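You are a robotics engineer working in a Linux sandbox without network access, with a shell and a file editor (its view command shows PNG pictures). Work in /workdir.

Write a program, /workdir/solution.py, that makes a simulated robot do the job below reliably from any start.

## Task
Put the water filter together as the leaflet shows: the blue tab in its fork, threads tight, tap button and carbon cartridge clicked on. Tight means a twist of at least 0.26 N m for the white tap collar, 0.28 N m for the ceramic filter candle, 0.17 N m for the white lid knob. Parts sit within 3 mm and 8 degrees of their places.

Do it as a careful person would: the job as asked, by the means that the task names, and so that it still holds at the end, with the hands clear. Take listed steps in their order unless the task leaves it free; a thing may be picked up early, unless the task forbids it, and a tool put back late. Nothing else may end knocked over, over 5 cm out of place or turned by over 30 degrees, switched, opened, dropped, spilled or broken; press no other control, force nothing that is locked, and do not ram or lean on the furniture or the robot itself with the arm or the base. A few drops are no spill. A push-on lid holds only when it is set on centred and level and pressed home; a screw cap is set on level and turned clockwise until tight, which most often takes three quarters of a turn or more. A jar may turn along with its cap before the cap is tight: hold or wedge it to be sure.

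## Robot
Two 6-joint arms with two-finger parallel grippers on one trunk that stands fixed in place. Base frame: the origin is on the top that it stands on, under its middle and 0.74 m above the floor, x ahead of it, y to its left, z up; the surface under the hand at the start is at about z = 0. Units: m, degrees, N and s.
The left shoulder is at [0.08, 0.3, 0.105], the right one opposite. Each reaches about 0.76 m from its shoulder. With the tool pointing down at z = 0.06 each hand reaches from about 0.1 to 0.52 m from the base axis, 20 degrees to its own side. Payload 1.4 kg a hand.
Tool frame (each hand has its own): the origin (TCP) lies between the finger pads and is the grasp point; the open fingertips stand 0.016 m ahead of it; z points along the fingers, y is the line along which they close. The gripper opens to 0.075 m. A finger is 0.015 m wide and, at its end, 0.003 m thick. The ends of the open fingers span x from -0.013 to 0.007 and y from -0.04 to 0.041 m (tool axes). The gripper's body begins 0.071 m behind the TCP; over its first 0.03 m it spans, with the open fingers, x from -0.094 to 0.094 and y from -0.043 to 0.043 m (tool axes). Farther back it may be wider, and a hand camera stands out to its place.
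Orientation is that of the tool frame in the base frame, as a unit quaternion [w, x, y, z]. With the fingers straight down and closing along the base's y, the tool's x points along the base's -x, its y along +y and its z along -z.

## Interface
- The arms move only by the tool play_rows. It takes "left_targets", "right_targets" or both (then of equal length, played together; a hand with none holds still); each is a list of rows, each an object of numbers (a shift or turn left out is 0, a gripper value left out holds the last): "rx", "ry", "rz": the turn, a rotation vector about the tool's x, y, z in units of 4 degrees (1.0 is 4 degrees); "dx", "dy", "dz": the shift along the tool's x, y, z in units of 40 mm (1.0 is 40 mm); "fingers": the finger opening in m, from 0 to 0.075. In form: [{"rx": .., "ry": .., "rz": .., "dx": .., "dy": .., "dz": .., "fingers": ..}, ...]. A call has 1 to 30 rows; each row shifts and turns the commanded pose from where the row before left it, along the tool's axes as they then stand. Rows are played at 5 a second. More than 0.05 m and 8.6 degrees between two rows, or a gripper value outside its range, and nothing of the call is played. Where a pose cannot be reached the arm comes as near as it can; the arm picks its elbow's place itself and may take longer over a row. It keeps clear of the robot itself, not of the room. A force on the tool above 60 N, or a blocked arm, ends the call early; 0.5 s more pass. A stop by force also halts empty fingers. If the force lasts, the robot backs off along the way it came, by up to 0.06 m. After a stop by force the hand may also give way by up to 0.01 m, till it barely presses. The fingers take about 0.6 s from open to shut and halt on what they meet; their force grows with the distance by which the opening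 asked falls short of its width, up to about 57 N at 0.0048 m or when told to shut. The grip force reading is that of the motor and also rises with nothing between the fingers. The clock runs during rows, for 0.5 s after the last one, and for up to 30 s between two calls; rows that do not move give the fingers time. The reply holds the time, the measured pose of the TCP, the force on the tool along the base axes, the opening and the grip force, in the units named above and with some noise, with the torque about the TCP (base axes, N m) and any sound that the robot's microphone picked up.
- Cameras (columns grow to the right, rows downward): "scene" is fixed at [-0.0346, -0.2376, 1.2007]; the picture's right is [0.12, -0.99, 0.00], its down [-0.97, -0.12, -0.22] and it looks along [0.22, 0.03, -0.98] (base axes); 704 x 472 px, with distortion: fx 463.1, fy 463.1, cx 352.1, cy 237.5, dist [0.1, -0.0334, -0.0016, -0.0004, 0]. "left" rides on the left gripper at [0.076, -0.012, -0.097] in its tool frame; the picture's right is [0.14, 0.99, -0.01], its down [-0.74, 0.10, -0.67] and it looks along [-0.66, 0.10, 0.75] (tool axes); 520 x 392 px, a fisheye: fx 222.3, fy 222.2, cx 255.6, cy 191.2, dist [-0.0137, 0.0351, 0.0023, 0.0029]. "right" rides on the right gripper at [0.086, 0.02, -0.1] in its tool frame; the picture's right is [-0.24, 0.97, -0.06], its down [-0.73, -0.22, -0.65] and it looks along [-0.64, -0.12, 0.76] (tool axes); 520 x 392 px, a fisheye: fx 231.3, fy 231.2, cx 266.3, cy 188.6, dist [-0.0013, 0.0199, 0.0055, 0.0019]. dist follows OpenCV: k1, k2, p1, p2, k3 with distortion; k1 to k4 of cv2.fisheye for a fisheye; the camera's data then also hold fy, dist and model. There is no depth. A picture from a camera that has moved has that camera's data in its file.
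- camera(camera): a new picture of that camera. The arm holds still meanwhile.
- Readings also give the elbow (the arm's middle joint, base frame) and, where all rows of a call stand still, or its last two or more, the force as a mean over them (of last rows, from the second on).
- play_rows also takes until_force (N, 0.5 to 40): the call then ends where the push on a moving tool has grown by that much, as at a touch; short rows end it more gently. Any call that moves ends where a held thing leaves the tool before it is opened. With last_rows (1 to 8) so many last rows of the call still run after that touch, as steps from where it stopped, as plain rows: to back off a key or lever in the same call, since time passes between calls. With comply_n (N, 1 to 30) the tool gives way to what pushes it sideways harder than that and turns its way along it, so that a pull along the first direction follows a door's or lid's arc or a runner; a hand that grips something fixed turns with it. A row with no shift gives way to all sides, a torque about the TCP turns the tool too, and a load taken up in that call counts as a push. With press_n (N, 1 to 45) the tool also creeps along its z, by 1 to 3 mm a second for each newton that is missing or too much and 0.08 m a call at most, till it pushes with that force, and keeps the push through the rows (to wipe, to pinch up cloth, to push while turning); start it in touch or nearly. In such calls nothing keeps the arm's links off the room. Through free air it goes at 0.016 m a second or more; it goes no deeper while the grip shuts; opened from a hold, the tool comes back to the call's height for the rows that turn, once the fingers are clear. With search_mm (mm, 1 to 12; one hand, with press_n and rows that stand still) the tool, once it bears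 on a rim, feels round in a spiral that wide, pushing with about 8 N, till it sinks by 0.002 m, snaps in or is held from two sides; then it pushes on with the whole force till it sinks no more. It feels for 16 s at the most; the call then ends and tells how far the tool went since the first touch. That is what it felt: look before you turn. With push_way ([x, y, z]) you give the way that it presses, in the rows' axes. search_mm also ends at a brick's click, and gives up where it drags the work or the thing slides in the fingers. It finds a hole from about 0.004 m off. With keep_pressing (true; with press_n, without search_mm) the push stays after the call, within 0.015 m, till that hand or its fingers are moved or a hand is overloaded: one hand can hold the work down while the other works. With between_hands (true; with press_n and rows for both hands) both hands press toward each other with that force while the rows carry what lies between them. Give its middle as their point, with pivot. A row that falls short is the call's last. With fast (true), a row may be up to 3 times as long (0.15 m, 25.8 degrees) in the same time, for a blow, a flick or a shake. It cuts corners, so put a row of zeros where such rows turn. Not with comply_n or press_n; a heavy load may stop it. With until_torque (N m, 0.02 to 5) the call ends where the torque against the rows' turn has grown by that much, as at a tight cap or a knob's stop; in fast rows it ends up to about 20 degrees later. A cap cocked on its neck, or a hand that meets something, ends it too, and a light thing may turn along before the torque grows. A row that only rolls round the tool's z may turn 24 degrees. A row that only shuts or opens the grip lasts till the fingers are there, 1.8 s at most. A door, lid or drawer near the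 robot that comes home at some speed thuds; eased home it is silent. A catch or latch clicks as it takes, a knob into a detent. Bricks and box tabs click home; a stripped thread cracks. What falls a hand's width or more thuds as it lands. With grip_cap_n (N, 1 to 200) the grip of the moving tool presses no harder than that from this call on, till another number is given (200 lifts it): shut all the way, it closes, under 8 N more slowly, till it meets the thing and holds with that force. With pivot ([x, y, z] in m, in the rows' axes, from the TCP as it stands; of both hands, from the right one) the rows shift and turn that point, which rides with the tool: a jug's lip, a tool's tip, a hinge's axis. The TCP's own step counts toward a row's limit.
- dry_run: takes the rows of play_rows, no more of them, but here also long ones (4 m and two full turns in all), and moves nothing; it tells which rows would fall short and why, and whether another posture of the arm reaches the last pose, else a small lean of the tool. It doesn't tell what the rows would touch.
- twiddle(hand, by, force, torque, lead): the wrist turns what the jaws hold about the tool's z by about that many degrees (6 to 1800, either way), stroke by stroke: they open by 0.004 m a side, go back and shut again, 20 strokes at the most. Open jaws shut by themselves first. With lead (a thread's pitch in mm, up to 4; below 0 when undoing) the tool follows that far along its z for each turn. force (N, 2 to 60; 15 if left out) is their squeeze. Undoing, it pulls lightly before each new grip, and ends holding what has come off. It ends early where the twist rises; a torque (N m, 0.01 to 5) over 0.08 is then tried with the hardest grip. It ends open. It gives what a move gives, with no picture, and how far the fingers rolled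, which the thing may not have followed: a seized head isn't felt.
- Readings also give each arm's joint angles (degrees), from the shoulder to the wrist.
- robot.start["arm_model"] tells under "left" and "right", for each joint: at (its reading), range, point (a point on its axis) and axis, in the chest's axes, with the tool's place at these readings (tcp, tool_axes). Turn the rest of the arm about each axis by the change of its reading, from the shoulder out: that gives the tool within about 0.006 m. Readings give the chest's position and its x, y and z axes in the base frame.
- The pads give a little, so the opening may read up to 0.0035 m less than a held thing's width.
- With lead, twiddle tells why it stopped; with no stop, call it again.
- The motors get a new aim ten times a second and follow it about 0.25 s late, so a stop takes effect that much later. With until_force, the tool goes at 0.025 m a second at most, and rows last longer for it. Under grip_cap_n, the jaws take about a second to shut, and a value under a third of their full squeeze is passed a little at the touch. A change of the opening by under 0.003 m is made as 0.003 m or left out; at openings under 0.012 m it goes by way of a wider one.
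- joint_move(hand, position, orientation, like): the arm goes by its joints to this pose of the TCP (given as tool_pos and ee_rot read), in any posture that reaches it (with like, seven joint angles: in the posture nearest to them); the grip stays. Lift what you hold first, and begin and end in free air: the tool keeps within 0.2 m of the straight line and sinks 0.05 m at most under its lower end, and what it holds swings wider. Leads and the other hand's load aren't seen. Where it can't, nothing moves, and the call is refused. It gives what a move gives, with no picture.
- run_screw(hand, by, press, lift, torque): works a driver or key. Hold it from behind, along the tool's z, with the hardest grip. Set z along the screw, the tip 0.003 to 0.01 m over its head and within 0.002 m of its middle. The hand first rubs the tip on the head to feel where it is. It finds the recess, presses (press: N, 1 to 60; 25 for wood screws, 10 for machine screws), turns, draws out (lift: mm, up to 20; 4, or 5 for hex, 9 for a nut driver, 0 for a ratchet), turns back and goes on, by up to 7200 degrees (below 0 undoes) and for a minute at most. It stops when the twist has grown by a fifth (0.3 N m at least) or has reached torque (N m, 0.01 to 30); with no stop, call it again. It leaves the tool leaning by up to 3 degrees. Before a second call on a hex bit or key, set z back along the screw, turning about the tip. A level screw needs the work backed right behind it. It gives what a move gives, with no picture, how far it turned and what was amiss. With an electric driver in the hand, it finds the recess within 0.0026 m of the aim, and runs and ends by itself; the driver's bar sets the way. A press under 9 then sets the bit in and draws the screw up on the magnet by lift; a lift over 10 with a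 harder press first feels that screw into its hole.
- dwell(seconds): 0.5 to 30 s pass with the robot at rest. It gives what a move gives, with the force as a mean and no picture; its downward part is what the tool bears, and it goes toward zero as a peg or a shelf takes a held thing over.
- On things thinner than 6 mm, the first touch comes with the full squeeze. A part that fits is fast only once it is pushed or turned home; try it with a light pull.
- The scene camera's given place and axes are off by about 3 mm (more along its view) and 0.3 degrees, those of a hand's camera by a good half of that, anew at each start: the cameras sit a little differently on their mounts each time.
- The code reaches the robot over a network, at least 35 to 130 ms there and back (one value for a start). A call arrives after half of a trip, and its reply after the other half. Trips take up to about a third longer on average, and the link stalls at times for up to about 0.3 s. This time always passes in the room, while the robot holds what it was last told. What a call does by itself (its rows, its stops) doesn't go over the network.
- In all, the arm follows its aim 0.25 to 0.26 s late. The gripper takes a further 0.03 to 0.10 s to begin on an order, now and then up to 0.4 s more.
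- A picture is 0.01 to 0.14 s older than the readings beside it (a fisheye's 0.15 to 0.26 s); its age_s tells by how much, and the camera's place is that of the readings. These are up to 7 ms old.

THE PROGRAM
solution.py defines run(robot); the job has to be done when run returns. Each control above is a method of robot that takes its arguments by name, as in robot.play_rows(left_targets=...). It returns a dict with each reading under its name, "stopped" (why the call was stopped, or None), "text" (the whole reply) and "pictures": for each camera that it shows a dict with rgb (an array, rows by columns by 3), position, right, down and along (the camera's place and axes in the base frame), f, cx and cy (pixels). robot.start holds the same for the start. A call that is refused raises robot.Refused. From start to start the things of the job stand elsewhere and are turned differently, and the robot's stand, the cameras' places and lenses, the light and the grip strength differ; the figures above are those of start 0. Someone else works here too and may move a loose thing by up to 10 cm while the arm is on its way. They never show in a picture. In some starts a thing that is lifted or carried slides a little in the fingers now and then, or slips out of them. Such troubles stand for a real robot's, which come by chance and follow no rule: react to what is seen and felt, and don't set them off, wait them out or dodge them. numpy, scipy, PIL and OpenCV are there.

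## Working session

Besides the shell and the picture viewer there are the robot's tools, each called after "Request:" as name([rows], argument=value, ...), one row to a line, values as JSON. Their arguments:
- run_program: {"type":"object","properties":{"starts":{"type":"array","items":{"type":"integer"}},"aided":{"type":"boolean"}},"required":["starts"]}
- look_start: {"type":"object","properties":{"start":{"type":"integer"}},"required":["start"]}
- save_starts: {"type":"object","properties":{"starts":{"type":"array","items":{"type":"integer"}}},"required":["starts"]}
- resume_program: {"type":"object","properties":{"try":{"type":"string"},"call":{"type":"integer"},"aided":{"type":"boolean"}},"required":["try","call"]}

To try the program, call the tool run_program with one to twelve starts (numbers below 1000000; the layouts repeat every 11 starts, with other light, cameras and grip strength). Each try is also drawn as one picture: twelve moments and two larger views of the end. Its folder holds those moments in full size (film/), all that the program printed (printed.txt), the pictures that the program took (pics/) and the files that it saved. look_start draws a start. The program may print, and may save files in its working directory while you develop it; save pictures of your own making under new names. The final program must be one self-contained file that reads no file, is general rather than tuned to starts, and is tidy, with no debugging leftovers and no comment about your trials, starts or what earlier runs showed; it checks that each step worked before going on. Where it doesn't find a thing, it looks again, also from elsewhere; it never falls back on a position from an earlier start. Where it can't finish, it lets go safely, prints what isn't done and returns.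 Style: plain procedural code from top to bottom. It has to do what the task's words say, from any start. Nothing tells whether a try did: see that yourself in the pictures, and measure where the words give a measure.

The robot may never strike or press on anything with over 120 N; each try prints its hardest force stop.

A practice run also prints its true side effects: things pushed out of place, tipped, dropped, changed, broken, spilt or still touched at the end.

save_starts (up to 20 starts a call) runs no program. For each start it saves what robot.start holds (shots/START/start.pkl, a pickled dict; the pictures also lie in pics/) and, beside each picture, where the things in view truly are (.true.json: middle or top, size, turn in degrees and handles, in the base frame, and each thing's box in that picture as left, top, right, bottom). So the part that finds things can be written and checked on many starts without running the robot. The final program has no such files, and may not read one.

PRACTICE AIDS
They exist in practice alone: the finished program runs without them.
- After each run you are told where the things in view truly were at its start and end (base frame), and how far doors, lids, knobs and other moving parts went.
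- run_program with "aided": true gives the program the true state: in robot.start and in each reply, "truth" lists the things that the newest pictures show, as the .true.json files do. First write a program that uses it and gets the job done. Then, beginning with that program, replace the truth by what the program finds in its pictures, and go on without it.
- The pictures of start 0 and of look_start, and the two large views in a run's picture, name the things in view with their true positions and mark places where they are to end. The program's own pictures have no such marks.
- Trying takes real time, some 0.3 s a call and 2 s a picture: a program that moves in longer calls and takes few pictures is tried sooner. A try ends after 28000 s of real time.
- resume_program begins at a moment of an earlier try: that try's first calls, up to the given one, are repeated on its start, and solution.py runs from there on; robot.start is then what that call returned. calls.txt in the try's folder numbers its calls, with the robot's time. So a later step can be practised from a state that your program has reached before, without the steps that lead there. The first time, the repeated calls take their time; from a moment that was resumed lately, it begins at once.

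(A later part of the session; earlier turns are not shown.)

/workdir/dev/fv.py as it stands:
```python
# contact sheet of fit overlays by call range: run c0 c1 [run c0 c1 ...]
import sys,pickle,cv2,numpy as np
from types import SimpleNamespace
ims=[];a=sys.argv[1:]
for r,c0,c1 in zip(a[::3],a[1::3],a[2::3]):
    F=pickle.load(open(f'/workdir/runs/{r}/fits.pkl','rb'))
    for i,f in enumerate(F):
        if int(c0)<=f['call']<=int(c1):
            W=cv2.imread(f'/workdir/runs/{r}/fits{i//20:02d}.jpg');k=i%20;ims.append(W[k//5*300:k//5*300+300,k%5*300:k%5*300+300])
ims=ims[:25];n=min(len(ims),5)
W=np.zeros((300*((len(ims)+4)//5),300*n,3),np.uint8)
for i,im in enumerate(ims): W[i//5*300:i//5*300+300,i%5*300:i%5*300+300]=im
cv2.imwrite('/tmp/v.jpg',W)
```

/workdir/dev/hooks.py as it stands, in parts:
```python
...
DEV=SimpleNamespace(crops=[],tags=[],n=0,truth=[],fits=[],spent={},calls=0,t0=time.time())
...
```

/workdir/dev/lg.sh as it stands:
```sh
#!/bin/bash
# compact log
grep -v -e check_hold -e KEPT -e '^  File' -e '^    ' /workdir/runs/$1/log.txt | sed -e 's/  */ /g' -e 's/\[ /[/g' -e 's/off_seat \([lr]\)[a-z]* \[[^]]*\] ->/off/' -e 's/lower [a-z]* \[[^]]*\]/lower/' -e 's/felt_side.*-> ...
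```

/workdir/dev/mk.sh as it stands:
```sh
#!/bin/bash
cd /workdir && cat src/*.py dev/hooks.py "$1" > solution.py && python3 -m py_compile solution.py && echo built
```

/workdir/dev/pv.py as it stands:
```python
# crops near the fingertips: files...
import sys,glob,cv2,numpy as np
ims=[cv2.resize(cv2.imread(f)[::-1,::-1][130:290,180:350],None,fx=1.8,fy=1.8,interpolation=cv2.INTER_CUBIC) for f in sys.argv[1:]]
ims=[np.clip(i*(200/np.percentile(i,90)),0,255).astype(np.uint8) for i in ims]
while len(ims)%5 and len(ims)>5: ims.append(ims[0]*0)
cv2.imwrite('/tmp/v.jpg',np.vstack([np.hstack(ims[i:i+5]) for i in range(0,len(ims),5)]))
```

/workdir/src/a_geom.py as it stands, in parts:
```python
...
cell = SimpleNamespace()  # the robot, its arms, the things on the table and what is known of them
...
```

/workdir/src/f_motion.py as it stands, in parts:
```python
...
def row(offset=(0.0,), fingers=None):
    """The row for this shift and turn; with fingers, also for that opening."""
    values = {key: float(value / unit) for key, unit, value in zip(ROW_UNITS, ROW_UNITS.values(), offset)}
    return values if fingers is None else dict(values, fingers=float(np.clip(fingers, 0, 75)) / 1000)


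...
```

Request:
run_program(starts=[3,5,6,7], aided=true)

```text
start 3: the program ran to its end; ended at 57 s after 22 calls; force stops 0; side effects: none; picture: runs/046_start3/film.png
truly, at the start (base frame, m): filter base middle [0.414, -0.049, 0.06], turned -75.0 degrees; red tap seal middle [0.135, -0.32, 0.001], turned -10.0 degrees; tap spindle middle [0.463, -0.379, 0.028], turned 150.0 degrees; mineral stone cartridge middle [0.149, 0.201, 0.018], turned -159.0 degrees; candle deck middle [0.583, 0.403, 0.02], turned -77.0 degrees; black rubber washer middle [0.337, 0.147, 0.001], turned 64.0 degrees; blue mesh sleeve middle [0.384, 0.47, 0.032], turned 106.0 degrees; blue mesh sleeve middle [0.331, 0.42, 0.032], turned 93.0 degrees; black rubber washer middle [0.308, -0.311, 0.001], turned 119.0 degrees; blue mesh sleeve middle [0.092, -0.127, 0.032], turned -43.0 degrees; clear upper tank middle [0.473, 0.207, 0.054], turned -116.0 degrees; blue filter lid middle [0.447, -0.239, 0.021], turned 84.0 degrees; white tap collar middle [0.253, 0.299, 0.008], turned -9.0 degrees; blue tap button middle [0.156, 0.35, 0.007], turned -50.0 degrees; black carbon cartridge middle [0.391, 0.362, 0.013], turned -98.0 degrees; ceramic filter candle middle [0.332, -0.173, 0.017], turned -96.0 degrees
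truly, at the end (base frame, m): filter base middle [0.414, -0.049, 0.06], turned -75.0 degrees; red tap seal middle [0.139, -0.315, 0.001], turned -14.0 degrees; tap spindle middle [0.463, -0.379, 0.028], turned 150.0 degrees; mineral stone cartridge middle [0.149, 0.201, 0.018], turned -159.0 degrees; candle deck middle [0.583, 0.403, 0.02], turned -77.0 degrees; black rubber washer middle [0.337, 0.147, 0.001], turned 64.0 degrees; blue mesh sleeve middle [0.384, 0.47, 0.032], turned 106.0 degrees; black rubber washer middle [0.132, -0.417, 0.001], turned 30.0 degrees; blue mesh sleeve middle [0.331, 0.42, 0.032], turned 93.0 degrees; black rubber washer middle [0.308, -0.311, 0.001], turned 119.0 degrees; blue mesh sleeve middle [0.092, -0.127, 0.032], turned -43.0 degrees; clear upper tank middle [0.473, 0.207, 0.054], turned -116.0 degrees; blue filter lid middle [0.447, -0.239, 0.021], turned 84.0 degrees; white tap collar middle [0.253, 0.299, 0.008], turned -9.0 degrees; blue tap button middle [0.156, 0.35, 0.007], turned -50.0 degrees; black carbon cartridge middle [0.391, 0.362, 0.013], turned -98.0 degrees

start 5: the program ran to its end; ended at 50 s after 18 calls; force stops 0; side effects: filter seal is still touched; picture: runs/046_start5/film.png
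truly, at the start (base frame, m): filter base middle [0.354, 0.237, 0.049], turned -97.0 degrees; red tap seal middle [0.479, -0.211, -0.006], turned -123.0 degrees; tap spindle middle [0.309, -0.053, 0.019], turned 138.0 degrees; mineral stone cartridge middle [0.149, 0.233, 0.01], turned -113.0 degrees; candle deck middle [0.622, 0.634, 0.012], turned -89.0 degrees; black rubber washer middle [0.265, 0.102, -0.006], turned -126.0 degrees; blue mesh sleeve middle [0.175, 0.336, 0.023], turned 33.0 degrees; black rubber washer middle [0.06, 0.1, -0.006], turned -149.0 degrees; blue mesh sleeve middle [0.338, -0.107, 0.023], turned -107.0 degrees; black rubber washer middle [0.163, 0.151, -0.006], turned 130.0 degrees; blue mesh sleeve middle [0.267, 0.481, 0.023], turned 176.0 degrees; clear upper tank middle [0.559, 0.359, 0.043], turned -90.0 degrees; blue filter lid middle [0.469, -0.062, 0.013], turned 23.0 degrees; white tap collar middle [0.106, 0.527, 0.001], turned -155.0 degrees; blue tap button middle [0.269, 0.558, 0.0], turned -17.0 degrees; black carbon cartridge middle [0.402, 0.625, 0.005], turned -156.0 degrees
truly, at the end (base frame, m): filter base middle [0.354, 0.237, 0.049], turned -97.0 degrees; red tap seal middle [0.478, -0.215, 0.031], turned -122.0 degrees; tap spindle middle [0.309, -0.053, 0.019], turned 138.0 degrees; mineral stone cartridge middle [0.149, 0.233, 0.01], turned -113.0 degrees; candle deck middle [0.622, 0.634, 0.012], turned -89.0 degrees; black rubber washer middle [0.265, 0.102, -0.006], turned -126.0 degrees; blue mesh sleeve middle [0.175, 0.336, 0.023], turned 33.0 degrees; black rubber washer middle [0.06, 0.1, -0.006], turned -149.0 degrees; blue mesh sleeve middle [0.338, -0.107, 0.023], turned -107.0 degrees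; black rubber washer middle [0.163, 0.151, -0.006], turned 130.0 degrees; blue mesh sleeve middle [0.267, 0.481, 0.023], turned 176.0 degrees; clear upper tank middle [0.559, 0.359, 0.043], turned -90.0 degrees; blue filter lid middle [0.469, -0.062, 0.013], turned 23.0 degrees; white tap collar middle [0.106, 0.527, 0.001], turned -155.0 degrees; blue tap button middle [0.269, 0.558, 0.0], turned -17.0 degrees; black carbon cartridge middle [0.402, 0.625, 0.005], turned -156.0 degrees

start 6: the program ran to its end; ended at 76 s after 34 calls; force stops 0; side effects: filter seal is still touched; picture: runs/046_start6/film.png
truly, at the start (base frame, m): filter base middle [0.341, -0.016, 0.061], turned -78.0 degrees; red tap seal middle [0.172, -0.004, 0.001], turned -61.0 degrees; tap spindle middle [0.271, 0.136, 0.028], turned -157.0 degrees; mineral stone cartridge middle [0.338, 0.214, 0.018], turned -98.0 degrees; candle deck middle [0.508, 0.499, 0.021], turned -87.0 degrees; black rubber washer middle [0.202, 0.152, 0.001], turned -155.0 degrees; blue mesh sleeve middle [0.308, 0.333, 0.032], turned -130.0 degrees; black rubber washer middle [0.263, -0.179, 0.001], turned 176.0 degrees; blue mesh sleeve middle [0.369, -0.424, 0.032], turned 19.0 degrees; black rubber washer middle [0.207, -0.149, 0.001], turned -65.0 degrees; blue mesh sleeve middle [0.205, -0.398, 0.032], turned 137.0 degrees; clear upper tank middle [0.486, 0.231, 0.055], turned 175.0 degrees; blue filter lid middle [0.454, -0.236, 0.022], turned -30.0 degrees; white tap collar middle [0.354, 0.283, 0.009], turned -110.0 degrees; blue tap button middle [0.152, 0.076, 0.008], turned -144.0 degrees; black carbon cartridge middle [0.146, 0.404, 0.013], turned -171.0 degrees
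truly, at the end (base frame, m): filter base middle [0.341, -0.016, 0.061], turned -78.0 degrees; red tap seal middle [0.17, -0.006, 0.034], turned -55.0 degrees; tap spindle middle [0.271, 0.136, 0.028], turned -157.0 degrees; mineral stone cartridge middle [0.338, 0.214, 0.018], turned -98.0 degrees; candle deck middle [0.508, 0.499, 0.021], turned -87.0 degrees; black rubber washer middle [0.202, 0.152, 0.001], turned -155.0 degrees; blue mesh sleeve middle [0.308, 0.333, 0.032], turned -130.0 degrees; black rubber washer middle [0.263, -0.179, 0.001], turned 176.0 degrees; blue mesh sleeve middle [0.369, -0.424, 0.032], turned 19.0 degrees; black rubber washer middle [0.207, -0.149, 0.001], turned -65.0 degrees; blue mesh sleeve middle [0.205, -0.398, 0.032], turned 137.0 degrees; clear upper tank middle [0.486, 0.231, 0.055], turned 175.0 degrees; blue filter lid middle [0.454, -0.236, 0.022], turned -30.0 degrees; white tap collar middle [0.354, 0.283, 0.009], turned -110.0 degrees; blue tap button middle [0.152, 0.076, 0.008], turned -144.0 degrees; black carbon cartridge middle [0.146, 0.404, 0.013], turned -171.0 degrees

start 7: the program ran to its end; ended at 63 s after 25 calls; force stops 0; side effects: filter seal is still touched; picture: runs/046_start7/film.png
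truly, at the start (base frame, m): filter base middle [0.366, 0.205, 0.061], turned -110.0 degrees; red tap seal middle [0.138, 0.043, 0.0], turned -23.0 degrees; tap spindle middle [0.492, 0.26, 0.028], turned 59.0 degrees; mineral stone cartridge middle [0.135, 0.426, 0.017], turned -68.0 degrees; candle deck middle [0.456, -0.036, 0.02], turned -99.0 degrees; black rubber washer middle [0.228, 0.446, 0.0], turned 98.0 degrees; blue mesh sleeve middle [0.394, 0.592, 0.032], turned 59.0 degrees; black rubber washer middle [0.457, -0.215, 0.0], turned 81.0 degrees; blue mesh sleeve middle [0.267, -0.164, 0.032], turned -127.0 degrees; black rubber washer middle [0.336, 0.021, 0.0], turned -161.0 degrees; blue mesh sleeve middle [0.189, -0.253, 0.032], turned -16.0 degrees; clear upper tank middle [0.491, 0.39, 0.055], turned -95.0 degrees; blue filter lid middle [0.689, 0.572, 0.021], turned -67.0 degrees; white tap collar middle [0.308, 0.3, 0.008], turned -58.0 degrees; blue tap button middle [0.167, 0.339, 0.007], turned 124.0 degrees; black carbon cartridge middle [0.259, 0.62, 0.012], turned -8.0 degrees
truly, at the end (base frame, m): filter base middle [0.366, 0.205, 0.061], turned -110.0 degrees; red tap seal middle [0.139, 0.041, 0.035], turned -22.0 degrees; tap spindle middle [0.492, 0.26, 0.028], turned 59.0 degrees; mineral stone cartridge middle [0.135, 0.426, 0.017], turned -68.0 degrees; candle deck middle [0.456, -0.036, 0.02], turned -99.0 degrees; black rubber washer middle [0.228, 0.446, 0.0], turned 98.0 degrees; blue mesh sleeve middle [0.394, 0.592, 0.032], turned 59.0 degrees; black rubber washer middle [0.457, -0.215, 0.0], turned 81.0 degrees; blue mesh sleeve middle [0.267, -0.164, 0.032], turned -127.0 degrees; black rubber washer middle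 [0.336, 0.021, 0.0], turned -161.0 degrees; blue mesh sleeve middle [0.189, -0.253, 0.032], turned -16.0 degrees; clear upper tank middle [0.491, 0.39, 0.055], turned -95.0 degrees; blue filter lid middle [0.689, 0.572, 0.021], turned -67.0 degrees; white tap collar middle [0.308, 0.3, 0.008], turned -58.0 degrees; blue tap button middle [0.167, 0.339, 0.007], turned 124.0 degrees; black carbon cartridge middle [0.259, 0.62, 0.012], turned -8.0 degrees
```

```bash
cd /workdir && for n in 3 5 6 7; do echo "## $n"; dev/lg.sh 046_start$n 190 | grep -v -e survey -e calibrate; done
```

```text
## 3
[10|35] next_carry seal [325.3 -62.7 67.5] -> (seal[142. -316. 0.] plan(right w0 t-20 -60>120 sFalse m27) [200. -60. 0.])
[16|47] >> every row is in reach | every row is in reach=
[16|47] barred right [147.4 -313.5 16.5] -> False
[16|47] go_above seal[136. -317. -0.] plan(right w0 t-20 -60>120 sFalse m27) -> True
[19|53] lower 3 -> 6.0 F[0.3 -0.5 4.3] T[-0.07, -0.03, -0.01] o19.9 z16.6
[21|56] grip right seal 0 -> None F[1.4 -2.1 8.7] T[-0.01, 0.15, 0.09] o0.0 z19.9
[22|56] >> stopped in row 1 (right hand): the held thing left the tool; the commanded pose is now the measured one | stopped in row 1 (right hand)=the held thing left the tool; the commanded
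[22|57] TROUBLE the seal slipped out of the fingers
real 83 cpu 22 {'play_rows': [14, 33, 52], 'camera': [4, 4, 0], 'dry_run': [1, 0, 0], 'play_rows+press': [2, 4, 4], 'play_rows+load': [1, 1, 0]}
## 5
[5|10] next_carry seal [275.4 255.4 62.1] -> (seal[484. -208. 0.] plan(right w180 t4 10>70 sFalse m31) [140. 0. 0.])
[11|40] >> every row is in reach | every row is in reach=
[11|40] barred right [481. -223.4 13.8] -> False
[11|40] go_above seal[480. -212. -3.] plan(right w180 t4 10>70 sFalse m31) -> True
[14|46] lower 3 -> 3.6 F[2.2 0.6 4.8] T[-0.04, 0.04, -0.02] o19.2 z11.3
[15|48] grip right seal 0 -> None F[2.3 0.3 4.8] T[0.06, -0.06, 0.01] o2.0 z11.5
[18|50] TROUBLE the seal did not come along
real 57 cpu 22 {'play_rows': [9, 25, 44], 'camera': [4, 4, 0], 'dry_run': [1, 0, 0], 'play_rows+press': [2, 3, 4], 'play_rows+load': [2, 3, 2]}
## 6
[10|36] next_carry seal [248.5 -19.7 69.4] -> (seal[173. 5. 0.] plan(left w180 t20 -70>20 sFalse m33) None)
[27|64] >> every row is in reach | every row is in reach=
[27|64] barred left [160. -3. 17.1] -> False
[27|64] go_above seal[172. -1. 0.] plan(left w180 t20 -70>20 sFalse m33) -> True
[30|70] lower 3 -> 6.4 F[0.1 1.2 4.5] T[-0.02, 0.06, -0.06] o19.5 z17.5
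[32|74] grip left seal 0 -> None F[-0.1 -0.1 2.9] T[-0.05, -0.01, -0.01] o1.9 z17.7
[34|76] TROUBLE the seal did not come along
real 98 cpu 24 {'play_rows': [20, 43, 70], 'camera': [10, 9, 0], 'dry_run': [1, 0, 0], 'play_rows+press': [2, 5, 4], 'play_rows+load': [1, 2, 1]}
## 7
[5|10] next_carry seal [279.1 239.4 69. ] -> (seal[138. 39. 0.] plan(left w0 t20 -70>100 sFalse m33) None)
[19|52] >> every row is in reach | every row is in reach=
[19|52] barred left [147.8 46.6 17.5] -> False
[19|52] go_above seal[137. 40. 0.] plan(left w0 t20 -70>100 sFalse m33) -> True
[22|59] lower 3 -> 5.8 F[-0.1 1.1 4. ] T[0.01, 0.09, 0.0] o19.8 z17.3
[23|61] grip left seal 0 -> None F[-0.5 0.7 5. ] T[0.02, 0.05, 0.04] o2.3 z17.1
[25|63] TROUBLE the seal did not come along
real 89 cpu 24 {'play_rows': [13, 34, 57], 'camera': [8, 8, 0], 'dry_run': [1, 0, 0], 'play_rows+press': [2, 3, 4], 'play_rows+load': [1, 2, 2]}
```

```bash
cd /workdir && python3 dev/fv.py 046_start3 12 22 046_start5 8 18 046_start6 25 34 046_start7 17 25
```

```text
(no output)
```

View /tmp/v.jpg

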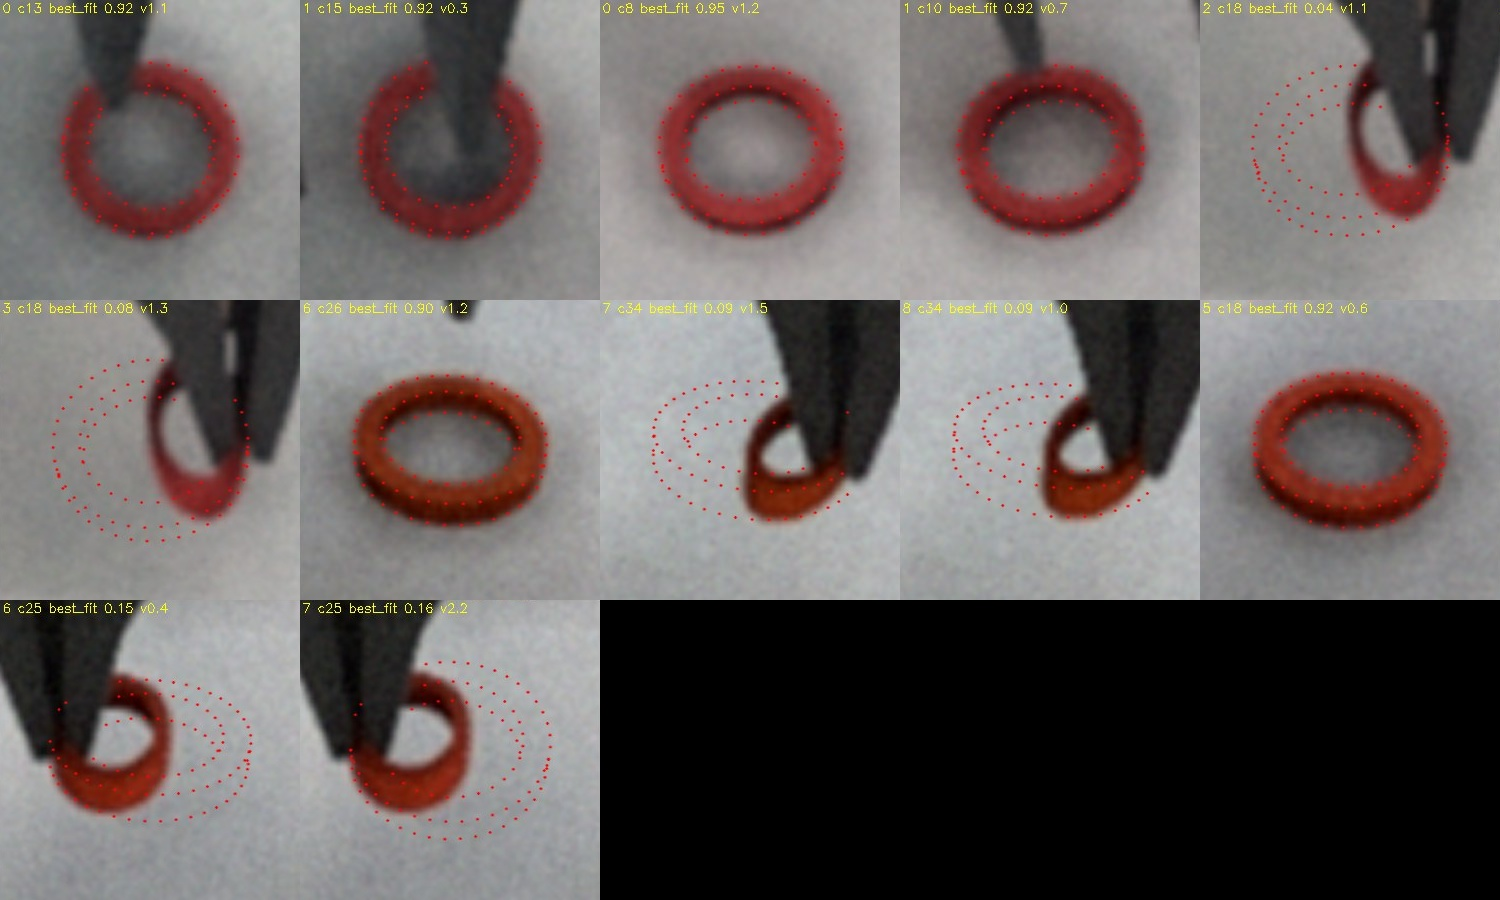

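```bash
cd /workdir && cat > exp/e30.py <<'E'
def experiment(robot):
    def show(c,r): print(c,{k[5:]:r[k] for k in r if k.startswith('left_') and k[5:9] in('open','fing')},r['stopped'],[(t['centre'],t['tilt'],t['size']) for t in DEV.truth if 'seal' in t['name']])
    for c in (25,8,3,2,1,1):
        r=robot.play_rows(left_targets=[row(fingers=0)]*8,grip_cap_n=c);robot.camera(camera='left');show(c,r)
    r=robot.play_rows(left_targets=[row((0,20,0))]*2+[row((0,-20,0))]*2);robot.camera(camera='left');show(0,r)
cell.arms=[];cell.reply={'time_s':0}
E
dev/mk.sh exp/e30.py
```

```text
built
```

Request:
resume_program(try="046_start7", call=25, aided=true)

```text
start 7: the program ran to its end; ended at 78 s after 14 calls; force stops 0; side effects: filter seal is still touched; picture: runs/047_start7/film.png
truly, at the start (base frame, m): filter base middle [0.366, 0.205, 0.061], turned -110.0 degrees; red tap seal middle [0.138, 0.043, 0.0], turned -23.0 degrees; tap spindle middle [0.492, 0.26, 0.028], turned 59.0 degrees; mineral stone cartridge middle [0.135, 0.426, 0.017], turned -68.0 degrees; candle deck middle [0.456, -0.036, 0.02], turned -99.0 degrees; black rubber washer middle [0.228, 0.446, 0.0], turned 98.0 degrees; blue mesh sleeve middle [0.394, 0.592, 0.032], turned 59.0 degrees; black rubber washer middle [0.457, -0.215, 0.0], turned 81.0 degrees; blue mesh sleeve middle [0.267, -0.164, 0.032], turned -127.0 degrees; black rubber washer middle [0.336, 0.021, 0.0], turned -161.0 degrees; blue mesh sleeve middle [0.189, -0.253, 0.032], turned -16.0 degrees; clear upper tank middle [0.491, 0.39, 0.055], turned -95.0 degrees; blue filter lid middle [0.689, 0.572, 0.021], turned -67.0 degrees; white tap collar middle [0.308, 0.3, 0.008], turned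 -58.0 degrees; blue tap button middle [0.167, 0.339, 0.007], turned 124.0 degrees; black carbon cartridge middle [0.259, 0.62, 0.012], turned -8.0 degrees
truly, at the end (base frame, m): filter base middle [0.366, 0.205, 0.061], turned -110.0 degrees; red tap seal middle [0.138, 0.04, 0.033], turned -21.0 degrees; tap spindle middle [0.492, 0.26, 0.028], turned 59.0 degrees; mineral stone cartridge middle [0.135, 0.426, 0.017], turned -68.0 degrees; candle deck middle [0.456, -0.036, 0.02], turned -99.0 degrees; black rubber washer middle [0.228, 0.446, 0.0], turned 98.0 degrees; blue mesh sleeve middle [0.394, 0.592, 0.032], turned 59.0 degrees; black rubber washer middle [0.457, -0.215, 0.0], turned 81.0 degrees; blue mesh sleeve middle [0.267, -0.164, 0.032], turned -127.0 degrees; black rubber washer middle [0.336, 0.021, 0.0], turned -161.0 degrees; blue mesh sleeve middle [0.189, -0.253, 0.032], turned -16.0 degrees; clear upper tank middle [0.491, 0.39, 0.055], turned -95.0 degrees; blue filter lid middle [0.689, 0.572, 0.021], turned -67.0 degrees; white tap collar middle [0.308, 0.3, 0.008], turned -58.0 degrees; blue tap button middle [0.167, 0.339, 0.007], turned 124.0 degrees; black carbon cartridge middle [0.259, 0.62, 0.012], turned -8.0 degrees
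```

```bash
cd /workdir && cat runs/047_start7/log.txt | cut -c1-200; python3 dev/pv.py runs/047_start7/pics/*left.png
```

```text
25 {'opening': 0.0023, 'finger_force': 26.9} None [([0.139, 0.041, 0.035], 2, [0.029, 0.029, 0.005])]
8 {'opening': 0.003, 'finger_force': 10.9} None [([0.139, 0.041, 0.035], 1, [0.029, 0.029, 0.005])]
3 {'opening': 0.003, 'finger_force': 4.2} None [([0.139, 0.041, 0.034], 2, [0.029, 0.029, 0.005])]
2 {'opening': 0.003, 'finger_force': 2.7} None [([0.14, 0.041, 0.034], 2, [0.029, 0.029, 0.005])]
1 {'opening': 0.003, 'finger_force': 2.0} None [([0.14, 0.041, 0.034], 2, [0.029, 0.029, 0.005])]
1 {'opening': 0.003, 'finger_force': 2.7} None [([0.14, 0.041, 0.034], 2, [0.029, 0.029, 0.005])]
0 {'opening': 0.003, 'finger_force': 2.4} None [([0.138, 0.04, 0.033], 2, [0.029, 0.029, 0.005])]
real 55 cpu 1 {'play_rows': [7, 14, 503], 'camera': [7, 5, 0]}
```

View /tmp/v.jpg

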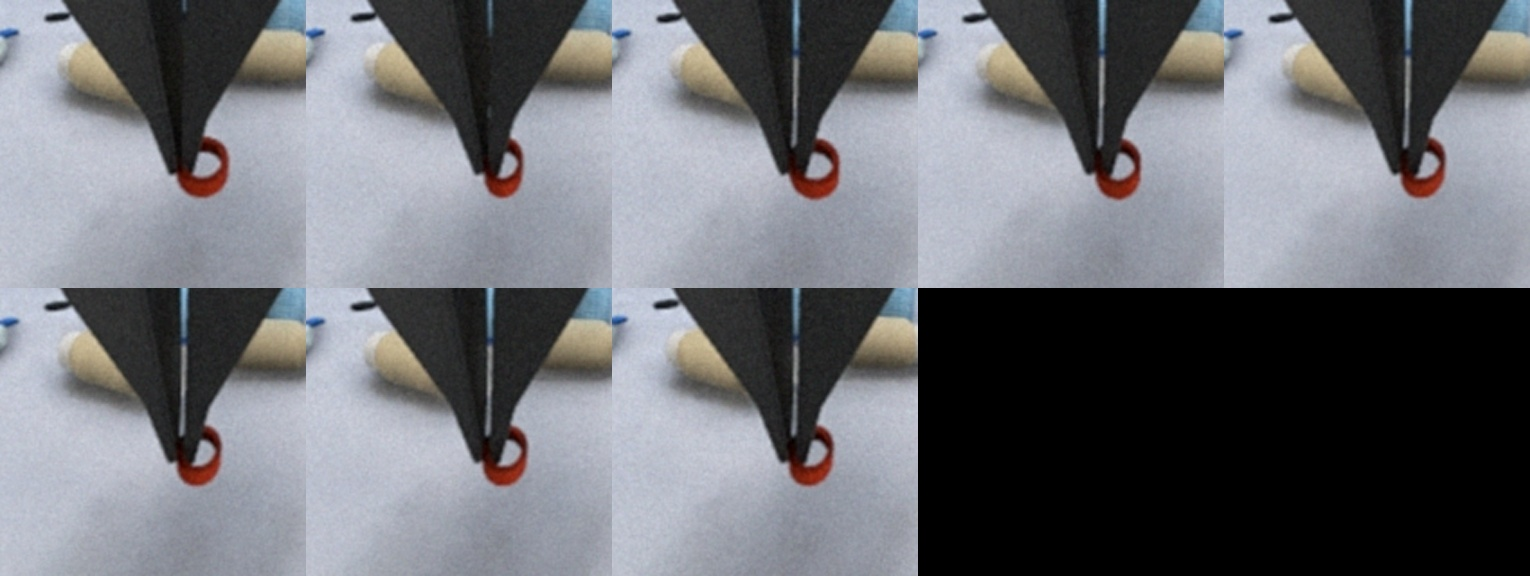

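```bash
cd /workdir && for f in exp/e27.py exp/e28.py exp/e29.py; do echo "# $f"; cut -c1-220 $f | head -24; done; for r in runs/03[89]_* runs/04[01]_*; do echo "## $r"; dev/lg.sh $(basename $r) 140 | grep -v -e survey -e calibrate -e go_above -e next_carry -e real | head -14; done | head -90
```

```text
# exp/e27.py
def experiment(robot):
    PARTS['seal'].squeeze={5:4,0:6,1:10,6:2.5}[START]
    PARTS['seal'].rests=10
    begin(robot)
    steps(0,6)
ATTEMPTS=2
# exp/e28.py
def experiment(robot):
    begin(robot)
    seat=seat_of('seal')
    thing,plan,stop=next_carry('seal',cell.base.pose@seat)
    calibrate(plan.arm)
    assert go_above(thing,plan) or go_above(thing,plan)
    keep('a.pkl',plan=dict(vars(plan),arm=plan.arm.name))
    global grip
    def grip(arm,kind,squeeze,askew=False):
        set_fingers(arm,PARTS[kind].width*cell.size-{5:3,0:2,1:4.5,6:3}[START],4,grip_cap_n=200);P('grip',arm_state(arm),cell.reply[arm.name+'_finger_force'])
    take(thing,plan);arm=plan.arm
    spec=PARTS['seal'];seat=seat@spin('z',plan.put)
    height = (spec.rim - spec.seat) * cell.size + 4
    travel(arm, shift(z=height + 9) @ seated(arm, seat))
    align(arm,seat,height)
    keep('b.pkl',plan=dict(vars(plan),arm=plan.arm.name))
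    for h in (17,14,11,7,3):
        move(arm, shift(z=h * cell.size) @ seated(arm, seat), 3.0);P(h,arm_state(arm),cell.reply[arm.name+'_finger_force'])
        off_seat(arm,seat);P(truth('seal'))
    let_go(arm);snap(arm);P(truth('seal'),base_truth())
# exp/e29.py
def experiment(robot):
    d=restore(robot,f'037_start{START}/b.pkl');plan=SimpleNamespace(**d['plan']);arm=[a for a in cell.arms if a.name==plan.arm][0]
    RUN=int(os.getcwd().split('/')[-1][:3])
    seat0=seat_of('seal');seat=seat0@spin('z',plan.put)
    dx,dy=[(0,0),(2,0),(0,-2),(-2,1)][RUN%4]
    P('offset',dx,dy)
    hop(arm,shift(z=19.5*cell.size)@seated(arm,seat@shift(dx,dy)))
    move(arm,shift(z=17*cell.size)@seated(arm,seat@shift(dx,dy)),3.0)
    off_seat(arm,seat);P(truth('seal'))
    cell.things.remove(arm.load)
    let_go(arm,10)
    see_base(arm);P('released',truth('seal'))
    def tips(x,y,height): return cell.base.pose@seat@shift(x,y,17+height)@grow(1/cell.size)@spin('y',-plan.tilt)@DOWN@shift(-6.5,0,-15.6)
    set_fingers(arm,0,3)
    hop(arm,tips(-1.5,0,2));see_base(arm);P('in',arm_state(arm),truth('seal'))
    a=np.radians(np.arange(0,600,30));r=np.minimum(a/np.pi*6+3,9.5)
    play(arm,rows_through(arm,joints_for(arm,np.array([tips(x-1.5,y,1.5) for x,y in zip(r*np.cos(a),r*np.sin(a))]))))
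    P(arm_state(arm))
    rise(arm,15);see_base(arm);P('swept',truth('seal'))
    push_home('seal',seat0);seat_check(arm,'seal',seat0);P(truth('seal'),base_truth())
## runs/038_start1
[35|80] offset 0 -2
[38|83] off [0.9 0.2 17.3 0.8 0.5 -0.2]
[38|83] [(([277., -75., 83.]), 2, -114.0, [0.08, 0.086])]
[41|86] released [(([277., -76., 83.]), 3, -113.0, [0.079, 0.087])]
[44|90] in F[0.2 0.6 0.5] T[-0.05, 0.0, 0.0] o0.0 z103.8 [(([277., -76., 83.]), 3, -113.0, [0.079, 0.087])]
[45|95] F[1.3 1.8 0.9] T[-0.03, -0.03, -0.04] o0.0 z101.2
[47|96] swept [(([277., -75., 82.]), 9, -98.0, [0.077, 0.087])]
Traceback (most recent call last):
<run_path>.Trouble: no hand gets there
## runs/039_start1
[35|80] offset -2 1
[38|83] off [-0.7 2.9 17.1 0.7 -1.7 -0. ]
[38|83] [(([275., -73., 83.]), 3, -115.0, [0.079, 0.087])]
[41|86] released [(([275., -73., 83.]), 3, -115.0, [0.079, 0.087])]
[44|90] in F[-0.1 0.4 0.3] T[-0.04, -0.01, 0.0] o0.0 z104.4 [(([275., -73., 83.]), 3, -115.0, [0.079, 0.087])]
[45|95] F[1.2 2.1 1.2] T[-0.02, -0.04, -0.04] o0.0 z101.2
[47|96] swept [(([277., -75., 81.]), 9, -107.0, [0.075, 0.087])]
Traceback (most recent call last):
<run_path>.Trouble: no hand gets there
## runs/040_start1
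[35|80] offset 0 0
[38|83] off [0.1 0.6 17.9 0.1 1.3 0. ]
[38|83] [(([277., -73., 83.]), 3, -115.0, [0.08, 0.086])]
[41|86] released [(([277., -73., 83.]), 3, -115.0, [0.079, 0.086])]
[44|90] in F[-0.3 0.4 -0.3] T[-0.01, 0.02, 0.0] o0.0 z103.4 [(([277., -73., 83.]), 3, -115.0, [0.079, 0.086])]
[45|95] F[2.2 2.9 1.3] T[-0.01, -0.03, 0.0] o0.0 z101.1
[47|96] swept [(([278., -75., 82.]), 8, -103.0, [0.077, 0.088])]
Traceback (most recent call last):
<run_path>.Trouble: no hand gets there
## runs/041_start1
[35|80] offset 2 0
[38|83] off [1.8 0.3 17.6 0.1 5.4 -0.1]
[38|83] [(([279., -73., 83.]), 6, -117.0, [0.078, 0.088])]
[41|86] released [(([279., -73., 83.]), 8, -114.0, [0.077, 0.088])]
[44|90] in F[-0.4 0.5 1.1] T[-0.05, -0.01, 0.01] o0.0 z104.3 [(([279., -73., 83.]), 8, -114.0, [0.077, 0.088])]
[45|95] F[0.6 2.4 1.5] T[-0.01, 0.03, -0.02] o0.0 z101.1
[47|96] swept [(([277., -75., 79.]), 20, -97.0, [0.07, 0.089])]
Traceback (most recent call last):
<run_path>.Trouble: no hand gets there
```

```bash
cd /workdir && ls && wc -l src/*.py && cat src/i_plan.py
```

```text
__pycache__
dev
exp
old
pics
runs
shots
solution.py
src
start0
   87 src/a_geom.py
  123 src/b_bodies.py
  171 src/c_vision.py
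   70 src/d_shapes.py
  117 src/e_arm.py
  205 src/f_motion.py
  147 src/g_look.py
  241 src/h_scene.py
  205 src/i_plan.py
  145 src/j_hands.py
  240 src/k_build.py
   68 src/z_run.py
 1819 total


# ---------------------------------------------------------------- choosing an arm and a grasp

def part(seat, rim, caught, height, depth, width, tilts, squeeze, aside=0.0):
    """seat: its height in the filter; rim: the height that it has to clear on its way down; caught: it has gone
    in when it is this near its seat. The fingers pinch it at this height, depth beyond the tool's point, where it
    has this width, with this squeeze, so far aside of its axis; tilts: the hand's least, best and greatest tilt."""
    return SimpleNamespace(seat=seat, rim=rim, caught=caught, height=height, depth=depth, width=width, squeeze=squeeze,
                           tilts=np.arange(tilts[0], tilts[2] + 1.0, 4), tilt=tilts[1], aside=aside, flat=height < 5)


PARTS = {
    "seal": part(71.5, 88.7, 17, 4.3, 13, 4.1, (8, 20, 32), 25, 12.8),
    "spindle": part(53.2, 88.7, 28, 50, 8, 9.6, (0, 20, 52), 25),
    "collar": part(77.8, 113.4, 16.3, 11, 10, 31.6, (0, 20, 40), 40),
    "button": part(104, 113.4, 7, 8, 10, 26.8, (0, 20, 40), 40),
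    "mineral": part(46.5, 51.3, 2.7, 36, 11, 24.8, (-8, 10, 32), 30),
    "carbon": part(76.6, 85.8, 11.5, 18, 7, 53.6, (-8, 10, 32), 40),
    "deck": part(112.9, 127.5, 2.5, 33, 6, 16.8, (12, 30, 60), 57),
    "washer": part(132.2, 152, 11, 4.3, 13, 33.6, (8, 25, 44), 7),
    "candle": part(138, 154.2, 13, 55, 4, 37.4, (58, 64, 86), 40),
    "candle's top": part(138, 231, 0, 90, 8, 28.4, (20, 45, 68), 57),
    "sleeve": part(131.3, 231, 70, 55, 6, 45.8, (32, 45, 68), 8),
    "tank": part(125.2, 231, 2.7, 107, 7, 2.1, (36, 55, 72), 57, 82.3),
    "lid": part(234.7, 241.6, 2.7, 29, 10, 23, (24, 40, 60), 57),
    "knob": part(269.8, 281.2, 11, 21, 8, 34.6, (28, 45, 60), 40),
}
TURNS = np.arange(-180.0, 180.0, 10.0)
ROLLS = np.array([0.0, -12, 12, -24, 24])  # the turns of a grasp round a candle that lies
HOVER = 36.0  # the hand looks at a thing from this far above its grasp


def grasp_of(kind, pose, turn, tilt, way=0):
    """The tool pose for this grasp; a stack of them for an array of turns.
    way: how the hand is turned against a candle that lies; 180 takes the other side of the tank's wall."""
    spec, lying = PARTS[kind], lean(pose) > 45
    height = spec.height + np.clip(tilt - 48, 0, 7) * (kind in ("deck", "lid"))  # keeps the camera off the table
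    pinch = pose @ shift(z=height) @ spin("x", 0 if spec.aside else way) @ spin("z", turn)
    pinch = pinch @ shift(y=-spec.aside if way else spec.aside) @ grow(1 / size_of(pose))
    toward_corner = 0.35 * spec.depth * np.clip(tilt / (45 if spec.flat else 15), -1, 1)
    hand = pinch @ spin("y", -tilt) @ DOWN @ shift(-toward_corner, 0, -spec.depth)
    hand[..., :3, 3] -= lying * np.abs(turn)[..., None] / 3.2 * hand[..., :3, 2]
    return hand


def open_width(kind, way=0):
    return min(PARTS[kind].width * cell.size + (30 if way % 180 else 16), 75.0)


def merits(arm, tools, lifts, opening, around):
    """How good each tool pose is, reached from so far above; -inf where it does not do."""
    joints = np.array([joints_for(arm, shift(z=lift) @ tools) for lift in lifts])
    margin = joint_margin(joints).min(0)
    able, gap = margin > 2, np.full(margin.shape, ROOM)
    for barred in arm.barred:
        able &= np.abs(joints[0] - barred).max(-1) > 7
    for level in joints:
        if able.any():
            gap[able] = np.minimum(gap[able], clearance(arm, level[able], opening, around))
            able &= gap > 1.5
    merit = np.minimum(gap, 12) + 0.6 * np.minimum(margin, 14) - 0.025 * norm(joints[0, ..., 4:] - (90, 0))
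    return np.where(able, merit, -np.inf)


def stroke_merits(merit):
    """For each turn (last axis), how good the clockwise stroke that begins there is, and how far it can go."""
    following = np.minimum.accumulate([np.roll(merit, k, -1) for k in range(13)])
    worth = np.moveaxis(np.minimum(following, 3 * following - 26), 0, -1)[..., 3:] + 1.2 * np.arange(3, 13) - 12
    return worth.max(-1), 10.0 * (worth.argmax(-1) + 3)


def grasps(thing, pose, lifts, tilts, ways, turns):
    """The merits of the grasps of the thing at this pose, by arm, way, tilt and turn."""
    around, found = obstacles(thing), []
    for way in ways:
        tools = np.array([grasp_of(thing.kind, pose, turns, tilt, way) for tilt in tilts])
        found.append([merits(arm, tools, lifts, open_width(thing.kind, way), around) - 5 * bool(way % 180) for arm in cell.arms])
    return np.swapaxes(found, 0, 1) - 0.15 * np.abs(turns) * (lean(pose) > 45)


def choices(thing, seated=False):
    """The tilts, ways and turns with which the thing may be picked up; fewer if it is to be seated with that grasp."""
    spec = PARTS[thing.kind]
    tilts = spec.tilts if seated else np.arange(46.0, 135, 6) if thing.lying else np.r_[-40.0:48:4, 48:65:2]
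    ways = (0, 180) if spec.aside else (0, 180, 24, -24, 156, 204) if thing.lying and not seated else (0,)
    return tilts, ways, ROLLS if thing.lying else TURNS


def planner(thing, known, seated):
    """A function that gives the best plan to carry the thing with one grasp between the known pose and another.
    With seated, the known pose is the thing's seat and ends the way; else it is where the way begins."""
    spec, (tilts, ways, pick_turns) = PARTS[thing.kind], choices(thing, seated)
    put_turns = ROLLS[:1] if thing.lying and not seated else TURNS
    top = (spec.rim - spec.seat) * cell.size + 14
    lifts = (top, top + 10) if thing.kind == "seal" else (3, top / 2, top)  # the seal is let go on top of the neck
    at_known = grasps(thing, known, lifts if seated else (0, HOVER), tilts, ways, put_turns if seated else pick_turns)
    at_known, strokes = stroke_merits(at_known) if seated and thing.kind in TWISTS else (at_known, None)
    able = at_known > -np.inf
    some = np.ix_((0, 1), able.any((0, 2, 3)), able.any((0, 1, 3)))
    ways, tilts, at_known = np.array(ways)[some[1].ravel()], tilts[some[2].ravel()], at_known[some]

    def plan(pose):
        at_pose = grasps(thing, pose, (0, HOVER), tilts, ways, pick_turns if seated else put_turns)
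        picks, puts = (at_pose, at_known) if seated else (at_known, at_pose)
        pick, put = picks[..., :, None], puts[..., None, :]
        merit = np.minimum(pick, put) + 0.2 * pick + 0.5 * put - 0.12 * np.abs(tilts - spec.tilt)[:, None, None]
        if thing.kind == "deck":
            merit = np.where(np.eye(len(TURNS), dtype=bool), merit, -np.inf)
        arm, way, tilt, i, j = np.unravel_index(merit.argmax(), merit.shape)
        if merit.max() > -np.inf:
            return SimpleNamespace(arm=cell.arms[arm], way=ways[way], tilt=tilts[tilt], pick=pick_turns[i], put=put_turns[j],
                                   stroke=strokes is not None and strokes[some][arm, way, tilt, j], merit=merit.max())

    return plan if able.any() else lambda pose: None


def free_places(thing, away_from=()):
    """Poses on the bare table where the thing could be set down: between the arms, or away from these things."""
    radius = (50 if thing.lying else 100 if thing.kind == "deck" else thing.shape[0]["high"][0]) * cell.size
    bare = cv2.distanceTransform(np.uint8(cell.bare), cv2.DIST_L2, 5)[::10, ::10] * PITCH
    places = MAP[::10, ::10] + cell.errors[TABLE] * UP
    others = [it for it in cell.things if it is not thing]
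    gaps = [norm(places[..., :2] - footprint(it)[0]) - footprint(it)[1] - 30 * (it.lying or it is cell.base) for it in others]
    room = np.min([bare] + gaps + [distances(STAND, places + 20 * UP, 200.0)], 0) - radius
    reach = np.max([norm(places - arm.foot[:3, 3]) for arm in cell.arms], 0)
    reach = -np.min([norm(places - it.pose[:3, 3]) for it in away_from], 0).clip(0, 400) if away_from else reach
    merit = np.where((room > 14) & (places[..., 0] > 120), np.minimum(room, 60) - 0.3 * reach, -np.inf)
    while merit.max() > -np.inf:
        place = places[np.unravel_index(merit.argmax(), merit.shape)]
        merit[norm(places - place) < 55] = -np.inf
        for turn in range(0, 360, 45) if thing.lying or thing.kind == "deck" else (0,):
            yield shift(*place) @ spin("z", turn) @ grow(cell.size) @ (LYING if thing.lying else np.eye(4))


def stopovers(thing, to_seat):
    """Ways to the seat by a place where the thing is set down: each its merit, the thing, the first plan and that place."""
    from_here, best = planner(thing, thing.pose, False), -np.inf
    for count, pose in enumerate(free_places(thing)):
        first = from_here(pose)
        second = first and to_seat(pose)
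        if second:
            merit = 0.6 * min(first.merit, second.merit) + 0.2 * (first.merit + second.merit) - 8
            best = max(best, merit)
            yield merit, thing, first, pose
        if count > 200 or best + count / 6 > 20:
            break


def clearing(thing):
    """The move of a neighbour that is in the way of the hand: that neighbour, the plan and its new place; or None."""
    def ease():
        return max(grasps(thing, thing.pose, (0, HOVER), *choices(thing)).max(), 0)

    hindered, others = ease(), [it for it in cell.things if it is not thing and it is not cell.base and not it.stopovers]
    for neighbour in sorted(others, key=lambda it: norm(footprint(it)[0] - footprint(thing)[0]) - footprint(it)[1])[:4]:
        cell.things.remove(neighbour)
        helps = ease() > hindered + 4
        cell.things.append(neighbour)
        from_here = helps and planner(neighbour, neighbour.pose, False)
        for pose in free_places(neighbour, (thing, cell.base)) if helps else ():
            if (plan := from_here(pose)) and plan.merit > 20:
                return neighbour, plan, pose


def next_carry(kind, goal):
    """The best next move to get a part of this kind to the goal: a thing, the plan and the stopover if there is one.
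    Parts that are hard to get at are fetched out first, while the filter is still low."""
    ways = []
    for thing in [thing for thing in cell.things if thing.kind == kind]:
        to_seat = planner(thing, goal, True)
        options = [(plan.merit, thing, plan, None) for plan in [to_seat(thing.pose)] if plan]
        if thing.stopovers < 3 and not (options and options[0][0] > 15):
            options += stopovers(thing, to_seat)
        if all(way[2].merit < 8 for way in options) and (way := clearing(thing)):
            return way
        ways += sorted(options, key=lambda way: way[0])[-1:]
    if not ways:
        raise Trouble(f"no hand can bring the {kind} to its place")
    return max(ways, key=lambda way: way[0] + 100 * (way[3] is not None and way[2].merit < 18))[1:]


def best_hand(tools, tilts, lifts, opening, strokes):
    """The best arm, tilt and turn for work at the tool poses tools(turn, tilt), and how far it can turn from there."""
    found, around = [], obstacles(cell.base) + placed(cell.built, cell.base.pose)
    for arm in cell.arms:
        near = norm(true_tool(arm)[:3, 3] - tools(0, tilts[0])[:3, 3]) < 120
        merit = merits(arm, np.array([tools(TURNS, tilt) for tilt in tilts]), lifts, opening, around)
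        merit, stroke = stroke_merits(merit) if strokes else (merit, np.zeros(merit.shape))
        merit += 5 * near - 0.1 * np.abs(np.array(tilts) - 20)[:, None]
        i, j = np.unravel_index(merit.argmax(), merit.shape)
        found.append((merit[i, j], arm, tilts[i], TURNS[j], stroke[i, j]))
    best = max(found, key=lambda each: each[0])
    if best[0] == -np.inf:
        raise Trouble("no hand gets there")
    return best[1:]


def seat_of(kind, stud=0):
    """Where a part belongs, in the base's axes."""
    if kind in ("seal", "spindle", "collar", "button"):
        return shift(0, TAP_Y, PARTS[kind].seat)
    if kind in ("washer", "candle", "sleeve"):
        return shift(*cell.studs[stud], PARTS[kind].seat)
    return shift(z=PARTS[kind].seat)
```

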